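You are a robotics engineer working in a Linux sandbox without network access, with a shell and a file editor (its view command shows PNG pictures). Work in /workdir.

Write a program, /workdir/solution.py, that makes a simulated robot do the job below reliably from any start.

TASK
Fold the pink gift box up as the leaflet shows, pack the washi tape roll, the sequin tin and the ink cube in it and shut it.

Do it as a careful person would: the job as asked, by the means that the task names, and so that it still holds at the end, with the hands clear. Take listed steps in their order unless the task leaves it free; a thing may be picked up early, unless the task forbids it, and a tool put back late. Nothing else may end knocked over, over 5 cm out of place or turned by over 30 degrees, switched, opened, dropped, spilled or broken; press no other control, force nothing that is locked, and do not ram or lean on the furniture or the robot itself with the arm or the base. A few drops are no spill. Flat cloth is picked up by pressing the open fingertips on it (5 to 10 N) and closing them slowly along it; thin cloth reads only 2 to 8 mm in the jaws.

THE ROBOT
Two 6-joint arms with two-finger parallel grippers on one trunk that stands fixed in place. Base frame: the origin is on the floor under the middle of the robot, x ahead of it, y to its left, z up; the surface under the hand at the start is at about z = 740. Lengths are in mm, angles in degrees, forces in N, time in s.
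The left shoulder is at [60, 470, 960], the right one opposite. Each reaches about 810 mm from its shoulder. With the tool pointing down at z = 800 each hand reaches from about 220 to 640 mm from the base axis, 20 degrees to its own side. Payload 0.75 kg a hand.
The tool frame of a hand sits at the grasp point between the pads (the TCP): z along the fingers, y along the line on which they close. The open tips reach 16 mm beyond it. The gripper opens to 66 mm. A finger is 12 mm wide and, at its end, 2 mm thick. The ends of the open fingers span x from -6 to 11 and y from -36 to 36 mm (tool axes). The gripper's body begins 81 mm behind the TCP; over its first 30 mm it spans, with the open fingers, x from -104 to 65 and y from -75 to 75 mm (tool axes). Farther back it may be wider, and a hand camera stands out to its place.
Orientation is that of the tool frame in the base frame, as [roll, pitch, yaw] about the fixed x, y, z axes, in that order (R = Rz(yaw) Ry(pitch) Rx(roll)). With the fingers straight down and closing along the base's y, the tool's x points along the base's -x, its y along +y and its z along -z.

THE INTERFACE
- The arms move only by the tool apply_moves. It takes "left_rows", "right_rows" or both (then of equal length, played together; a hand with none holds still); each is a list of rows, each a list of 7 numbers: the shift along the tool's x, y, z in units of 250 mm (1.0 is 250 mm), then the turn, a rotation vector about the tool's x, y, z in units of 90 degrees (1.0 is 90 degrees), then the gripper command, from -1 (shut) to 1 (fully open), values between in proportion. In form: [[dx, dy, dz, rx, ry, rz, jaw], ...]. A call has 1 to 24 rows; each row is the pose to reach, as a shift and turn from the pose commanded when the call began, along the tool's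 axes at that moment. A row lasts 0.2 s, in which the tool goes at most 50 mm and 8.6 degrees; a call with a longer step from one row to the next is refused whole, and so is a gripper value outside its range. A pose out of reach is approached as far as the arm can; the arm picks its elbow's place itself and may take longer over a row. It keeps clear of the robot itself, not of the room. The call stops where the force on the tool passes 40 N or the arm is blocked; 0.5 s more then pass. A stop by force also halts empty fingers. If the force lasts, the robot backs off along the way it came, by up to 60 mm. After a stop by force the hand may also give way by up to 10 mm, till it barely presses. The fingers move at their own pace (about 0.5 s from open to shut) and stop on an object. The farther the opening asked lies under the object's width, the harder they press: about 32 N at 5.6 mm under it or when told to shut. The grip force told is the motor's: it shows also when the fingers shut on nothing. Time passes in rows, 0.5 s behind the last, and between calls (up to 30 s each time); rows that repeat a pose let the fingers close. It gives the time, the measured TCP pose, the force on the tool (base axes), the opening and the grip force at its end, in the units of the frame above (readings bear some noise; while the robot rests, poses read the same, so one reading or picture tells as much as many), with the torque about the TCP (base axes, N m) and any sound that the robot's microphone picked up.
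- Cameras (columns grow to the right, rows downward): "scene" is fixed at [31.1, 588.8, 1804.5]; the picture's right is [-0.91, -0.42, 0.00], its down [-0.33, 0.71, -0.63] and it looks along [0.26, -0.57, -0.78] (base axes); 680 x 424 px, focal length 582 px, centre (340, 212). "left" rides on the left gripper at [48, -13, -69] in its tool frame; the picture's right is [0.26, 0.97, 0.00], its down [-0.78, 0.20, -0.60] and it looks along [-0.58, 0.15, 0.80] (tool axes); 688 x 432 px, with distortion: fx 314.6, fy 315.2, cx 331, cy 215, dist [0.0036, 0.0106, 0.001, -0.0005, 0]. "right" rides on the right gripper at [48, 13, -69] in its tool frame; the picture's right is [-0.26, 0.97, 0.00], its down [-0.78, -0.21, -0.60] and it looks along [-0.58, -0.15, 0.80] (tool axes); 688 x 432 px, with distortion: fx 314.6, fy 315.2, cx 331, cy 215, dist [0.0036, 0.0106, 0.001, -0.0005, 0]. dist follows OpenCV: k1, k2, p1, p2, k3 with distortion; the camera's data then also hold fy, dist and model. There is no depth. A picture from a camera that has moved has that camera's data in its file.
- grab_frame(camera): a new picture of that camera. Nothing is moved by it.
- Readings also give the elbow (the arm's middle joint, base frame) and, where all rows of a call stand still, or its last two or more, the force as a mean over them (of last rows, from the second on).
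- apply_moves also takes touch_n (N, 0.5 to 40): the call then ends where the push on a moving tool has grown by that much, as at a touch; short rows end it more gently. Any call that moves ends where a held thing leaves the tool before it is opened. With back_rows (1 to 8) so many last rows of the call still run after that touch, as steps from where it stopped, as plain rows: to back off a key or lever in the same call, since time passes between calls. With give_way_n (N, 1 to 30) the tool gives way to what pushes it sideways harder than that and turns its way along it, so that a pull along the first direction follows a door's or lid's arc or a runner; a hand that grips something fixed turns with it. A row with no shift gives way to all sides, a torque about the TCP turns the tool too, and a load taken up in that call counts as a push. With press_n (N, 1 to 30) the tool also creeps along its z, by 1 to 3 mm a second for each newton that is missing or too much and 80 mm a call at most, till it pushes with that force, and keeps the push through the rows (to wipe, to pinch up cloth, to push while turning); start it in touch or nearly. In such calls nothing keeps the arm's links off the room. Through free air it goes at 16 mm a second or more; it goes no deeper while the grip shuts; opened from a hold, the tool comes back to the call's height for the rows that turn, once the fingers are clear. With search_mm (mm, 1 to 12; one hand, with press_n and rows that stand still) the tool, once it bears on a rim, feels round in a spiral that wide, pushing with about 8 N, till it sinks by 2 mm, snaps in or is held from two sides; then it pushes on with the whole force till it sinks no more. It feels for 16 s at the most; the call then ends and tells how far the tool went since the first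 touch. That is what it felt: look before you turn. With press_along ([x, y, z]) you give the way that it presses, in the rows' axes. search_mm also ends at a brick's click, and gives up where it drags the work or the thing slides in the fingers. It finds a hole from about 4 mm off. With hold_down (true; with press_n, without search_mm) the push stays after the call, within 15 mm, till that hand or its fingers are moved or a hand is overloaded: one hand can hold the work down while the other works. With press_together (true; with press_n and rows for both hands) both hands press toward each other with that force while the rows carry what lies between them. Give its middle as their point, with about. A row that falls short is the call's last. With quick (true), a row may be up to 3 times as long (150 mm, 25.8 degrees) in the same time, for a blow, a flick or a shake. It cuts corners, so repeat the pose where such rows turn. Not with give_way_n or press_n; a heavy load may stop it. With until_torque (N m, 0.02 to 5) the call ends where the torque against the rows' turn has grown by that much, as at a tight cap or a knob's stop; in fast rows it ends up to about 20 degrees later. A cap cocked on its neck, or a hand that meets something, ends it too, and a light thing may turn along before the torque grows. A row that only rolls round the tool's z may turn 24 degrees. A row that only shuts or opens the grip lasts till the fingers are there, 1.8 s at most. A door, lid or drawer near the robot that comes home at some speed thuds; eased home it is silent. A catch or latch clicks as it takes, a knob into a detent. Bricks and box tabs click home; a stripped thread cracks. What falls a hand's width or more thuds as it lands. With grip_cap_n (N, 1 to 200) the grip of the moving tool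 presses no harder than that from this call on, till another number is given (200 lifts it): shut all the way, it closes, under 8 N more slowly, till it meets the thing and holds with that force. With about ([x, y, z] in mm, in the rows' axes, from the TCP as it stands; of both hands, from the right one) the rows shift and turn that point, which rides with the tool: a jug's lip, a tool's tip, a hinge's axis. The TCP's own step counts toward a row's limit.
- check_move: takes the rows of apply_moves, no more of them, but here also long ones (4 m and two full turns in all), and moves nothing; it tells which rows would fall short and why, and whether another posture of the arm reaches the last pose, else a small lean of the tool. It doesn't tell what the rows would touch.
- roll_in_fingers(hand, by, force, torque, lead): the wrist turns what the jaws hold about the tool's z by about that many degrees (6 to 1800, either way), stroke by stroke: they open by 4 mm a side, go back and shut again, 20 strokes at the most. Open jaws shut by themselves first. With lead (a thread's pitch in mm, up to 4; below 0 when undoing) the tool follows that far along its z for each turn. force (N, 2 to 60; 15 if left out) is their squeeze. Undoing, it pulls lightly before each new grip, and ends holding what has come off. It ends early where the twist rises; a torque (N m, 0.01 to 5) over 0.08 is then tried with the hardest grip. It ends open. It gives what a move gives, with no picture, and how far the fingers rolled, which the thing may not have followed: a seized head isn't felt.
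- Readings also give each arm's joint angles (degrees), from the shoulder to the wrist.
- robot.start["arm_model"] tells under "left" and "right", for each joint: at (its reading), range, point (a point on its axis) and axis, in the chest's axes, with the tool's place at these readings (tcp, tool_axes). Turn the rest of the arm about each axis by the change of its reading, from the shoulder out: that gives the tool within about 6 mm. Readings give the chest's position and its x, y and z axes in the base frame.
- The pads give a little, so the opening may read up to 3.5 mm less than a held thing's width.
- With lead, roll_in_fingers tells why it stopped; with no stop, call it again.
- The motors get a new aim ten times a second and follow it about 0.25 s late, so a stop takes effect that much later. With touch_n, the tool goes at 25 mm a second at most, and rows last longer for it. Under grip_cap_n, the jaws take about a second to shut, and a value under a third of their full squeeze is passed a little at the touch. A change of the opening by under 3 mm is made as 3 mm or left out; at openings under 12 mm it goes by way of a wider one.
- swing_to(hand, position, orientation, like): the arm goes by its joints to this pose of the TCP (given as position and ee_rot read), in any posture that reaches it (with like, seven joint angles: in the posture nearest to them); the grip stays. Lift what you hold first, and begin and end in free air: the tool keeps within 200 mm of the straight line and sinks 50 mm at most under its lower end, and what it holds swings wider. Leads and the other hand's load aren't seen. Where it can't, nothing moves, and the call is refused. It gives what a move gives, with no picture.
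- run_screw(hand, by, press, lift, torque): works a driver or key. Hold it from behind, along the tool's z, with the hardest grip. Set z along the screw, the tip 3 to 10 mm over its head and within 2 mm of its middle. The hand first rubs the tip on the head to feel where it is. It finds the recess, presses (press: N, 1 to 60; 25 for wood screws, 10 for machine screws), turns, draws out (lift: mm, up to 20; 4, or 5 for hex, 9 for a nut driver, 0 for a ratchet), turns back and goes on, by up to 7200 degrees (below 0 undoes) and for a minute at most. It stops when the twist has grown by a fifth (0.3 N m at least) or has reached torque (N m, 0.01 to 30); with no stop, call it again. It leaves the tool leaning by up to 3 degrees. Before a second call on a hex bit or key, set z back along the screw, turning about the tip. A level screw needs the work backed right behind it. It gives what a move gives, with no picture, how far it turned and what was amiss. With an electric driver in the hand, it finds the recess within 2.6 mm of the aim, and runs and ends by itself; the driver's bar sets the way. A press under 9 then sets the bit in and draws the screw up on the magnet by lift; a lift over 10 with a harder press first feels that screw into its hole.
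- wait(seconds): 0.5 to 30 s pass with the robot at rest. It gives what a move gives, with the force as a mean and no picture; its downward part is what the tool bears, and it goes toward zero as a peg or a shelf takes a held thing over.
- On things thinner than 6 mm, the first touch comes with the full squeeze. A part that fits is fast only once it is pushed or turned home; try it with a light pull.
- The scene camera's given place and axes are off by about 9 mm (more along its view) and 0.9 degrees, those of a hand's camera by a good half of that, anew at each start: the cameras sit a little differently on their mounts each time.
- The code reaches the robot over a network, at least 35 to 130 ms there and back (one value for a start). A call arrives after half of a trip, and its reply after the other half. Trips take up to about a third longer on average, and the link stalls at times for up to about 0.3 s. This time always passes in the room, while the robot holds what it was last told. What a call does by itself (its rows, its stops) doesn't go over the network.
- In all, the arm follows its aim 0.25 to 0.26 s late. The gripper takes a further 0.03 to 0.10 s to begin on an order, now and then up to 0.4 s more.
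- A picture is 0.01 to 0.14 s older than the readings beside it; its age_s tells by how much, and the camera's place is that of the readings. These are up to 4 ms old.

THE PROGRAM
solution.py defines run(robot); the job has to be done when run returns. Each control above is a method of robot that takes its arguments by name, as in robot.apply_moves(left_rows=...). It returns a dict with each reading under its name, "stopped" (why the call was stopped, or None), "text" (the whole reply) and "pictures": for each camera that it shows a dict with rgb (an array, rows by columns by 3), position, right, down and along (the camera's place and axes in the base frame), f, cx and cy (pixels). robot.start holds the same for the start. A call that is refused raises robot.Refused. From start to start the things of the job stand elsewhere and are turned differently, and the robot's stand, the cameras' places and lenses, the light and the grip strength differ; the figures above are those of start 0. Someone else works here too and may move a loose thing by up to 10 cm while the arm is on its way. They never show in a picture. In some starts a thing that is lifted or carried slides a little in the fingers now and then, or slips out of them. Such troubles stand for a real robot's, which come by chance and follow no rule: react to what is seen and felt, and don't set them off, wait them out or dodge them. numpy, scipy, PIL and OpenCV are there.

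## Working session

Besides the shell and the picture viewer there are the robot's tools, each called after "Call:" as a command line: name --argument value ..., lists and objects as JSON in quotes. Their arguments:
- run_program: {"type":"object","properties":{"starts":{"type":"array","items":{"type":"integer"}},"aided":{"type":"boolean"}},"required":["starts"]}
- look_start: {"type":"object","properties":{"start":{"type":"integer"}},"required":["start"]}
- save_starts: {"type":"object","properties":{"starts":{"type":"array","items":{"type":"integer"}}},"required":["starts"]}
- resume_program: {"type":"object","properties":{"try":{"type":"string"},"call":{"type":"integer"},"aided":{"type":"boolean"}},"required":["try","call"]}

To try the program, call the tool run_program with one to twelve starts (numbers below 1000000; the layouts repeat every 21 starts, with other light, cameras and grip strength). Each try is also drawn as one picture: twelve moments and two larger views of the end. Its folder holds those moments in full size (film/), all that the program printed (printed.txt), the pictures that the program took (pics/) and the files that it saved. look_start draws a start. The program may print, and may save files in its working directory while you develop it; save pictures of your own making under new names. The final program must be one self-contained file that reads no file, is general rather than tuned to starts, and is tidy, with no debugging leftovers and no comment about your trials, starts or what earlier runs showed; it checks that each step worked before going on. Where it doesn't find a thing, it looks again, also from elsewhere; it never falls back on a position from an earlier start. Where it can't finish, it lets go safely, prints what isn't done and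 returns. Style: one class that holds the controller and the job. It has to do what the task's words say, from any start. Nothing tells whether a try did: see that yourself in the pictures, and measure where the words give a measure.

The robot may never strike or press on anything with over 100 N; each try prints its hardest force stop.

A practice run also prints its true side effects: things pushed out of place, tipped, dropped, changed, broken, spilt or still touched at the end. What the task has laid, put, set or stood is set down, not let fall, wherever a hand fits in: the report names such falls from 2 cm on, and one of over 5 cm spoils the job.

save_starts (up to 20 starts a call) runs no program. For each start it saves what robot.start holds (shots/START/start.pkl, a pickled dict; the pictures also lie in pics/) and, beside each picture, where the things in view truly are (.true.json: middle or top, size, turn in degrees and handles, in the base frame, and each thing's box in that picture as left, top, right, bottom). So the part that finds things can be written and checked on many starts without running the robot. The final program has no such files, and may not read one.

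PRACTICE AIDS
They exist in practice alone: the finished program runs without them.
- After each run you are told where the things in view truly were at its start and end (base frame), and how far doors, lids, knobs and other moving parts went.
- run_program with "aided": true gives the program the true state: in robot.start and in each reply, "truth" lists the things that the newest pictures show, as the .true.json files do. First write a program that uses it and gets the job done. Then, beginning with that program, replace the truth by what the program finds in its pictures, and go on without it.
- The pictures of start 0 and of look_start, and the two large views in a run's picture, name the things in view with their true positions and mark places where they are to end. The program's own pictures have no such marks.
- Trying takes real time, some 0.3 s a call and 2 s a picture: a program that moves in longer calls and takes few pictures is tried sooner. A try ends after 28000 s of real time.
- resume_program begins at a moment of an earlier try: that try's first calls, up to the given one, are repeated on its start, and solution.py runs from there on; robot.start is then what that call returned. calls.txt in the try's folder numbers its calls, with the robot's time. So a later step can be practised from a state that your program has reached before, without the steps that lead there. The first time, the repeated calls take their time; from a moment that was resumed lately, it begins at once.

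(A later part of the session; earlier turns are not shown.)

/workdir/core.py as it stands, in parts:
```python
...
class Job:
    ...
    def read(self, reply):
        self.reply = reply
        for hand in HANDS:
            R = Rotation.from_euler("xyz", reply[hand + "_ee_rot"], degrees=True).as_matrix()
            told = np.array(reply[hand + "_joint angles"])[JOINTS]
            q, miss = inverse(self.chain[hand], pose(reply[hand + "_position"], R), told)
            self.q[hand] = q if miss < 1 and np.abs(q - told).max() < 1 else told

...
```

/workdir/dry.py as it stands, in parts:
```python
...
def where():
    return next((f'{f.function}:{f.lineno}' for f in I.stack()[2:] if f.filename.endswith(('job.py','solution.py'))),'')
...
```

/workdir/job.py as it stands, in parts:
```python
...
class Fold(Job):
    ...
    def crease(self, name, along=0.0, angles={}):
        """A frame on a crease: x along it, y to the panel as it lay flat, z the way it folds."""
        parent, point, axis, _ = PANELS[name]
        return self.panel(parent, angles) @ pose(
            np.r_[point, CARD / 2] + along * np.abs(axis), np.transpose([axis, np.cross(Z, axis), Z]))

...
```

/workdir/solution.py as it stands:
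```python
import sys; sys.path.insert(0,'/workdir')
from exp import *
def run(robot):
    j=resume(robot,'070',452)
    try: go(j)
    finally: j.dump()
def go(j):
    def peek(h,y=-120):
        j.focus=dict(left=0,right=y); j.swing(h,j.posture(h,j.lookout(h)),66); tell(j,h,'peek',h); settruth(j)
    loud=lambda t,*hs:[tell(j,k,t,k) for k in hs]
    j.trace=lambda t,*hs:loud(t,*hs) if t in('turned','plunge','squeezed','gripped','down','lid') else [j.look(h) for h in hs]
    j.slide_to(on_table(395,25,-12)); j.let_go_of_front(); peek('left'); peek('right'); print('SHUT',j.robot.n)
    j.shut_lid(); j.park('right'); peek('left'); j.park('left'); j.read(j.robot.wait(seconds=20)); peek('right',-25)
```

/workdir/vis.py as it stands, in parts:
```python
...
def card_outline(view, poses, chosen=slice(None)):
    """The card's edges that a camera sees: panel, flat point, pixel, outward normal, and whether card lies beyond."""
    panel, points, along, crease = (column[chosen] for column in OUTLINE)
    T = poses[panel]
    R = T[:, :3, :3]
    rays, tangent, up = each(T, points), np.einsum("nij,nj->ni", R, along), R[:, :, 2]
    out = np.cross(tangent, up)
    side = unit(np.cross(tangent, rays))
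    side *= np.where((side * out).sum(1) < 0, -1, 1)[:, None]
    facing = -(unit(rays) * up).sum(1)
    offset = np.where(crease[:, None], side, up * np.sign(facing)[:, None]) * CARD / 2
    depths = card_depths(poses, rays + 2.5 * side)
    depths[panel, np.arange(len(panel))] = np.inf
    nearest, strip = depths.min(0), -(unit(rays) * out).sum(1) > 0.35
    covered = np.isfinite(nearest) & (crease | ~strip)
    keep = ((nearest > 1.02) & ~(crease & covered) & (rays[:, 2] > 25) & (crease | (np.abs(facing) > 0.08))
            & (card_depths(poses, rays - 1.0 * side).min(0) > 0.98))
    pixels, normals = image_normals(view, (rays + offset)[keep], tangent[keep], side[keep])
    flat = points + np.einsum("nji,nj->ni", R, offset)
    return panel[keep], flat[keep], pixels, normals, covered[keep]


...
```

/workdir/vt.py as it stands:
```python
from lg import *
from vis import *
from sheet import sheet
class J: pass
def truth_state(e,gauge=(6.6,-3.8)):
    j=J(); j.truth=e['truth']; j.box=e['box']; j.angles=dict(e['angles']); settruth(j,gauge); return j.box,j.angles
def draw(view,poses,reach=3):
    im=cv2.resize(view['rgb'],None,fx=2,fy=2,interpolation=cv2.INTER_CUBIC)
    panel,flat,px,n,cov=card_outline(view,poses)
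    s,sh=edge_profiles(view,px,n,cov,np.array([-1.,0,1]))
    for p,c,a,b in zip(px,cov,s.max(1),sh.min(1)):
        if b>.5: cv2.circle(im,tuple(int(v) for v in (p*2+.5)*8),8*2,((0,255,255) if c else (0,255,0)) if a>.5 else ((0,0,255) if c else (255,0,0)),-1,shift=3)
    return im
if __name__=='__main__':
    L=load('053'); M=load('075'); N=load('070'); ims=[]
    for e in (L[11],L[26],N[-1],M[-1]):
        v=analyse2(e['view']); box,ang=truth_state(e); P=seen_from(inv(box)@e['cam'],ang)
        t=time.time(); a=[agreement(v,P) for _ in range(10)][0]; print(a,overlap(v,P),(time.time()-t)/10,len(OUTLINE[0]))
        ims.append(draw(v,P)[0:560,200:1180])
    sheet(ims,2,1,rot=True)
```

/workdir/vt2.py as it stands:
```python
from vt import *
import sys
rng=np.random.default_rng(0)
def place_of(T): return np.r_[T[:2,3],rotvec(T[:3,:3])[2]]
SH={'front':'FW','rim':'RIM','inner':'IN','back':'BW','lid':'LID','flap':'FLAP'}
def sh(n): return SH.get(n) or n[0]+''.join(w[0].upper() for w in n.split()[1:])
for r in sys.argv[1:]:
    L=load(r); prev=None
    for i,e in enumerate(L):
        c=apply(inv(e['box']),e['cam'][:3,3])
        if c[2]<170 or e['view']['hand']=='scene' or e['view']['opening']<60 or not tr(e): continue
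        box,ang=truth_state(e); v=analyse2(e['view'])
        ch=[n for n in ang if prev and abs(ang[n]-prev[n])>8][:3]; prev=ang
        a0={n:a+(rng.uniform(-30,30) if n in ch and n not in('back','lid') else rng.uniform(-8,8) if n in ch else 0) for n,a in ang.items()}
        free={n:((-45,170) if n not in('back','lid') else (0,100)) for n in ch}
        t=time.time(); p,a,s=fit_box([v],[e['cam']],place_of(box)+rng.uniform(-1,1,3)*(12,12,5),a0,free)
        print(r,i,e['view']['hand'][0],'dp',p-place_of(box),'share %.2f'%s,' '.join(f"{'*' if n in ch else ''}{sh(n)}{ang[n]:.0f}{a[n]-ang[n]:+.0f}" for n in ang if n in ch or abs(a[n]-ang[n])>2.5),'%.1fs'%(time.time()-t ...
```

View /workdir/v/a.png

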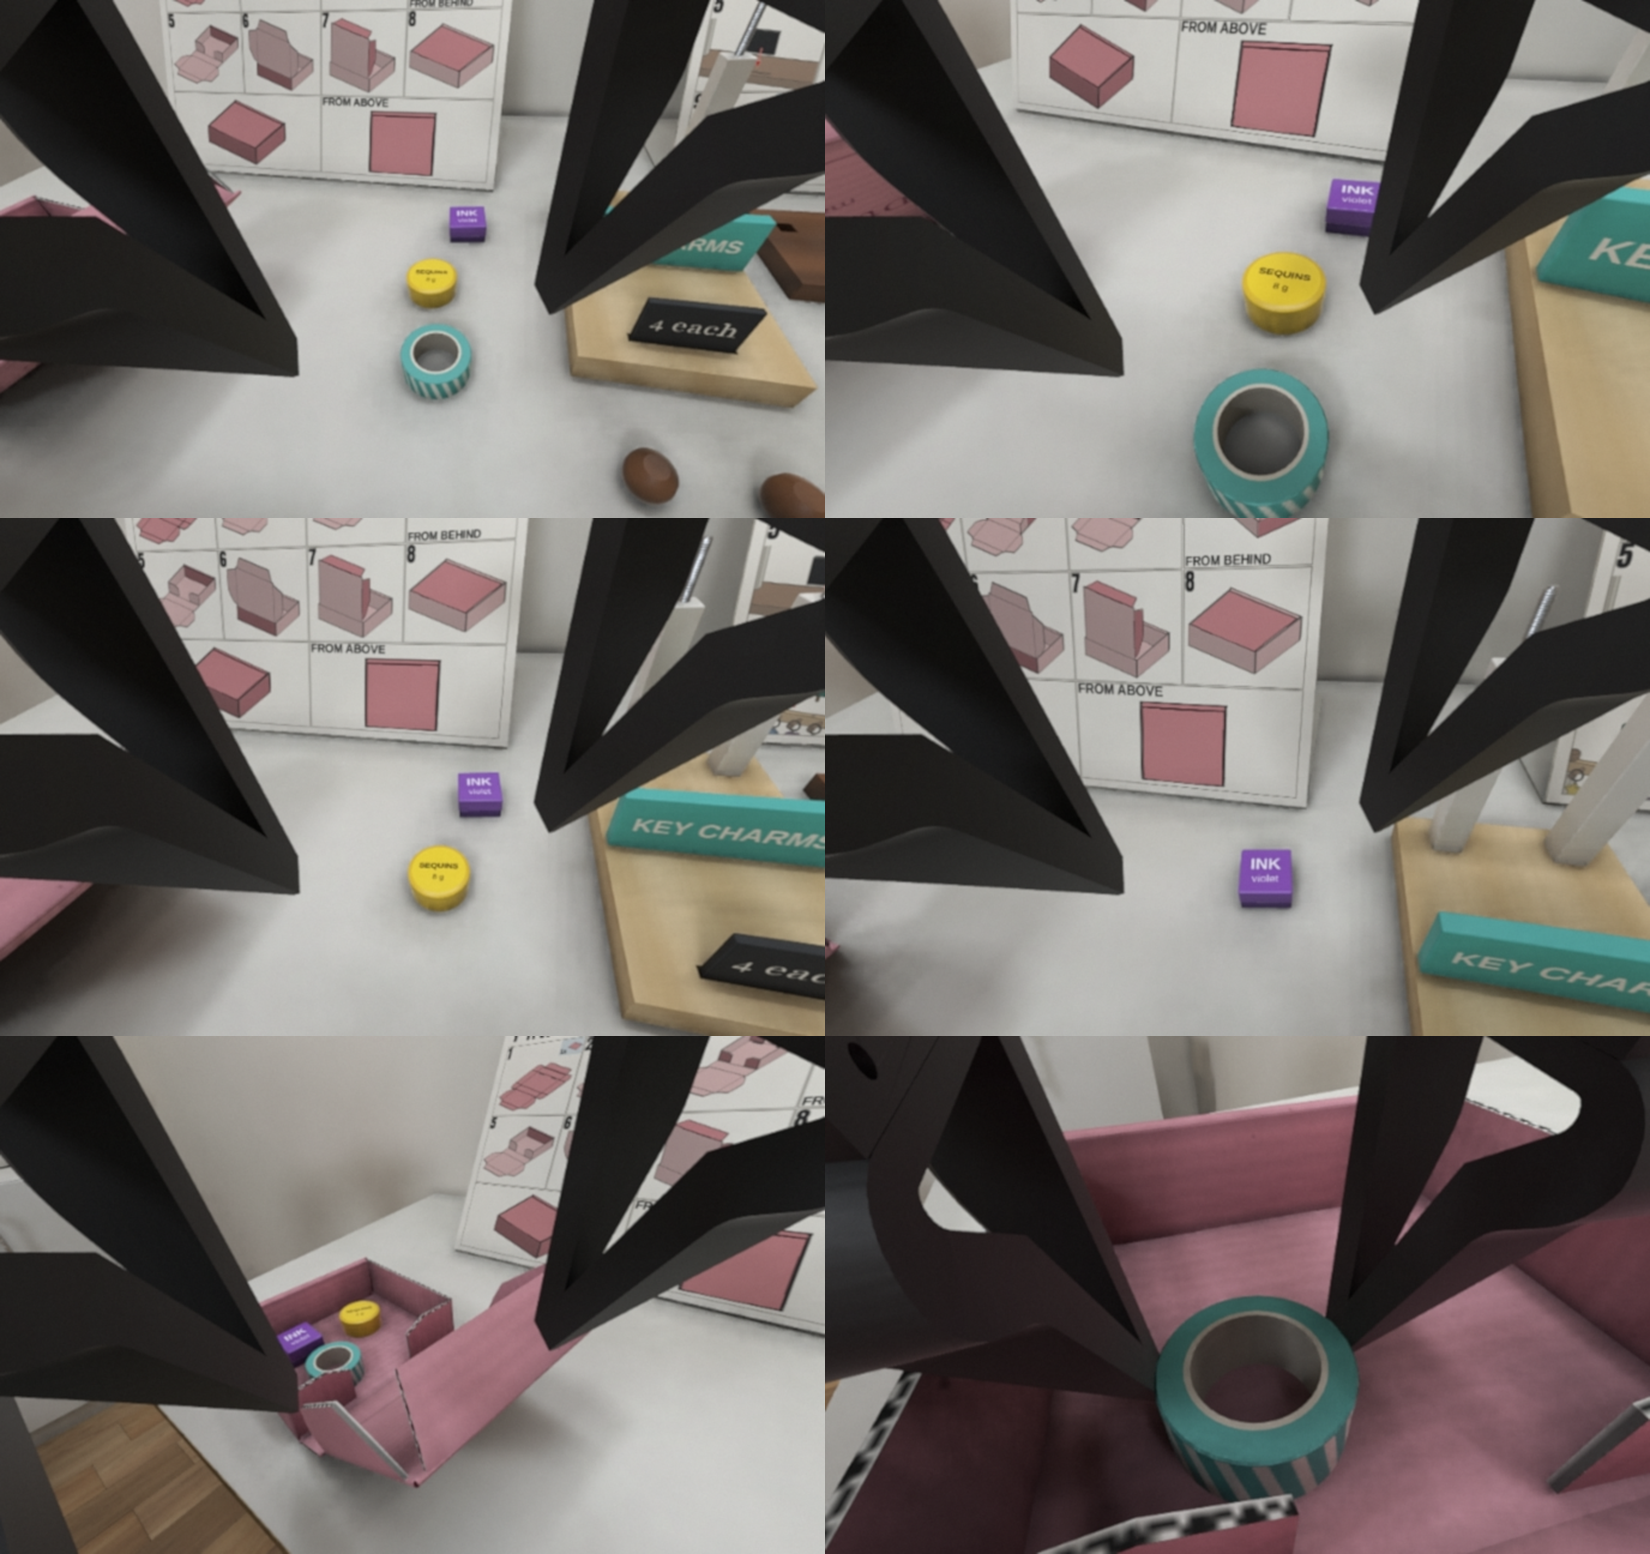

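```bash
cd /workdir
python - <<'E'
import re
s=open('/workdir/geo.py').read()
s=s.replace('''[(77.1, -241), (114, -227), (114, -163), (108, -148), (99, -135), (87, -125),
              (77.1, -122)]''','''[(77.1, -243), (114, -228.5), (114, -165), (106.5, -148.5), (98, -136), (86.5, -125.8),
              (77.1, -122.5)]''').replace('[(60, -285), (72, -249.8)]','[(60.5, -285.5), (72.5, -249.8)]').replace('both_halves([(81.5, 71.5), (81.5, 116.8)])','both_halves([(83, 71.5), (83, 116.8)])').replace('(84.5,','(85.5,')
open('/workdir/geo.py','w').write(s)
s=open('/workdir/vis.py').read()
s=s.replace("offset = np.where(crease[:, None], side, up * np.sign(facing)[:, None]) * CARD / 2","offset = np.where(crease[:, None], side, up * np.sign(facing)[:, None] * CARD / 2)")
open('/workdir/vis.py','w').write(s)
E
for r in runs/0[0-2]*; do [ -f $r/log.pkl ] && grep -l "setup\|survey" $r/solution.py; done; python vt2.py 068 070 | cut -c1-110
```

```text
runs/006_start3/solution.py
068 0 r dp [ 0.1  0.1 -0.8] share 0.84  0.4s
068 1 r dp [-1.  -1.7 -0.1] share 0.84  0.4s
068 5 r dp [-0.4 -0.5  0.1] share 0.80 *nW80-0 0.8s
068 6 r dp [-0.4  0.6  0.1] share 0.80  0.5s
068 10 r dp [ 0.1  0.5 -0.6] share 0.80 *fW83-6 0.7s
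068 11 r dp [-0.  -1.1 -0.4] share 0.77 fW83-3 0.3s
068 15 r dp [ 0.2 -1.8 -0.1] share 0.87 FW90-3 *FLAP59+1 0.7s
068 22 r dp [ 0.2 -0.3 -0.5] share 0.90 *BW16+1 *LID22-2 fW83-5 nW80+6 1.1s
068 23 l dp [-0.1  1.3 -1. ] share 0.90  0.4s
068 24 r dp [-1.7  0.5 -0.5] share 0.76  0.4s
068 31 r dp [-4.6 -0.3  3.9] share 0.00  0.1s
068 38 r dp [10.4 -3.4  0.7] share 0.00  0.1s
068 45 r dp [ 3.4  2.8 -0.3] share 0.84  0.3s
070 0 r dp [-0.1 -0.6  0.1] share 0.75 fW83-4 0.4s
070 6 r dp [-0.1  0.3 -0.2] share 0.80 *fW96-5 0.7s
070 12 r dp [-0.1  0.3 -0.4] share 0.82 fW96-4 *nW95-1 0.8s
070 13 r dp [ 0.5 -0.8 -0.3] share 0.85 fW96-4 0.3s
070 17 r dp [-0.5 -0.7 -0.1] share 0.89 *FLAP62+3 0.7s
070 23 r dp [ 0.4 -0.2 -0.3] share 0.90 *FLAP99-1 0.7s
```

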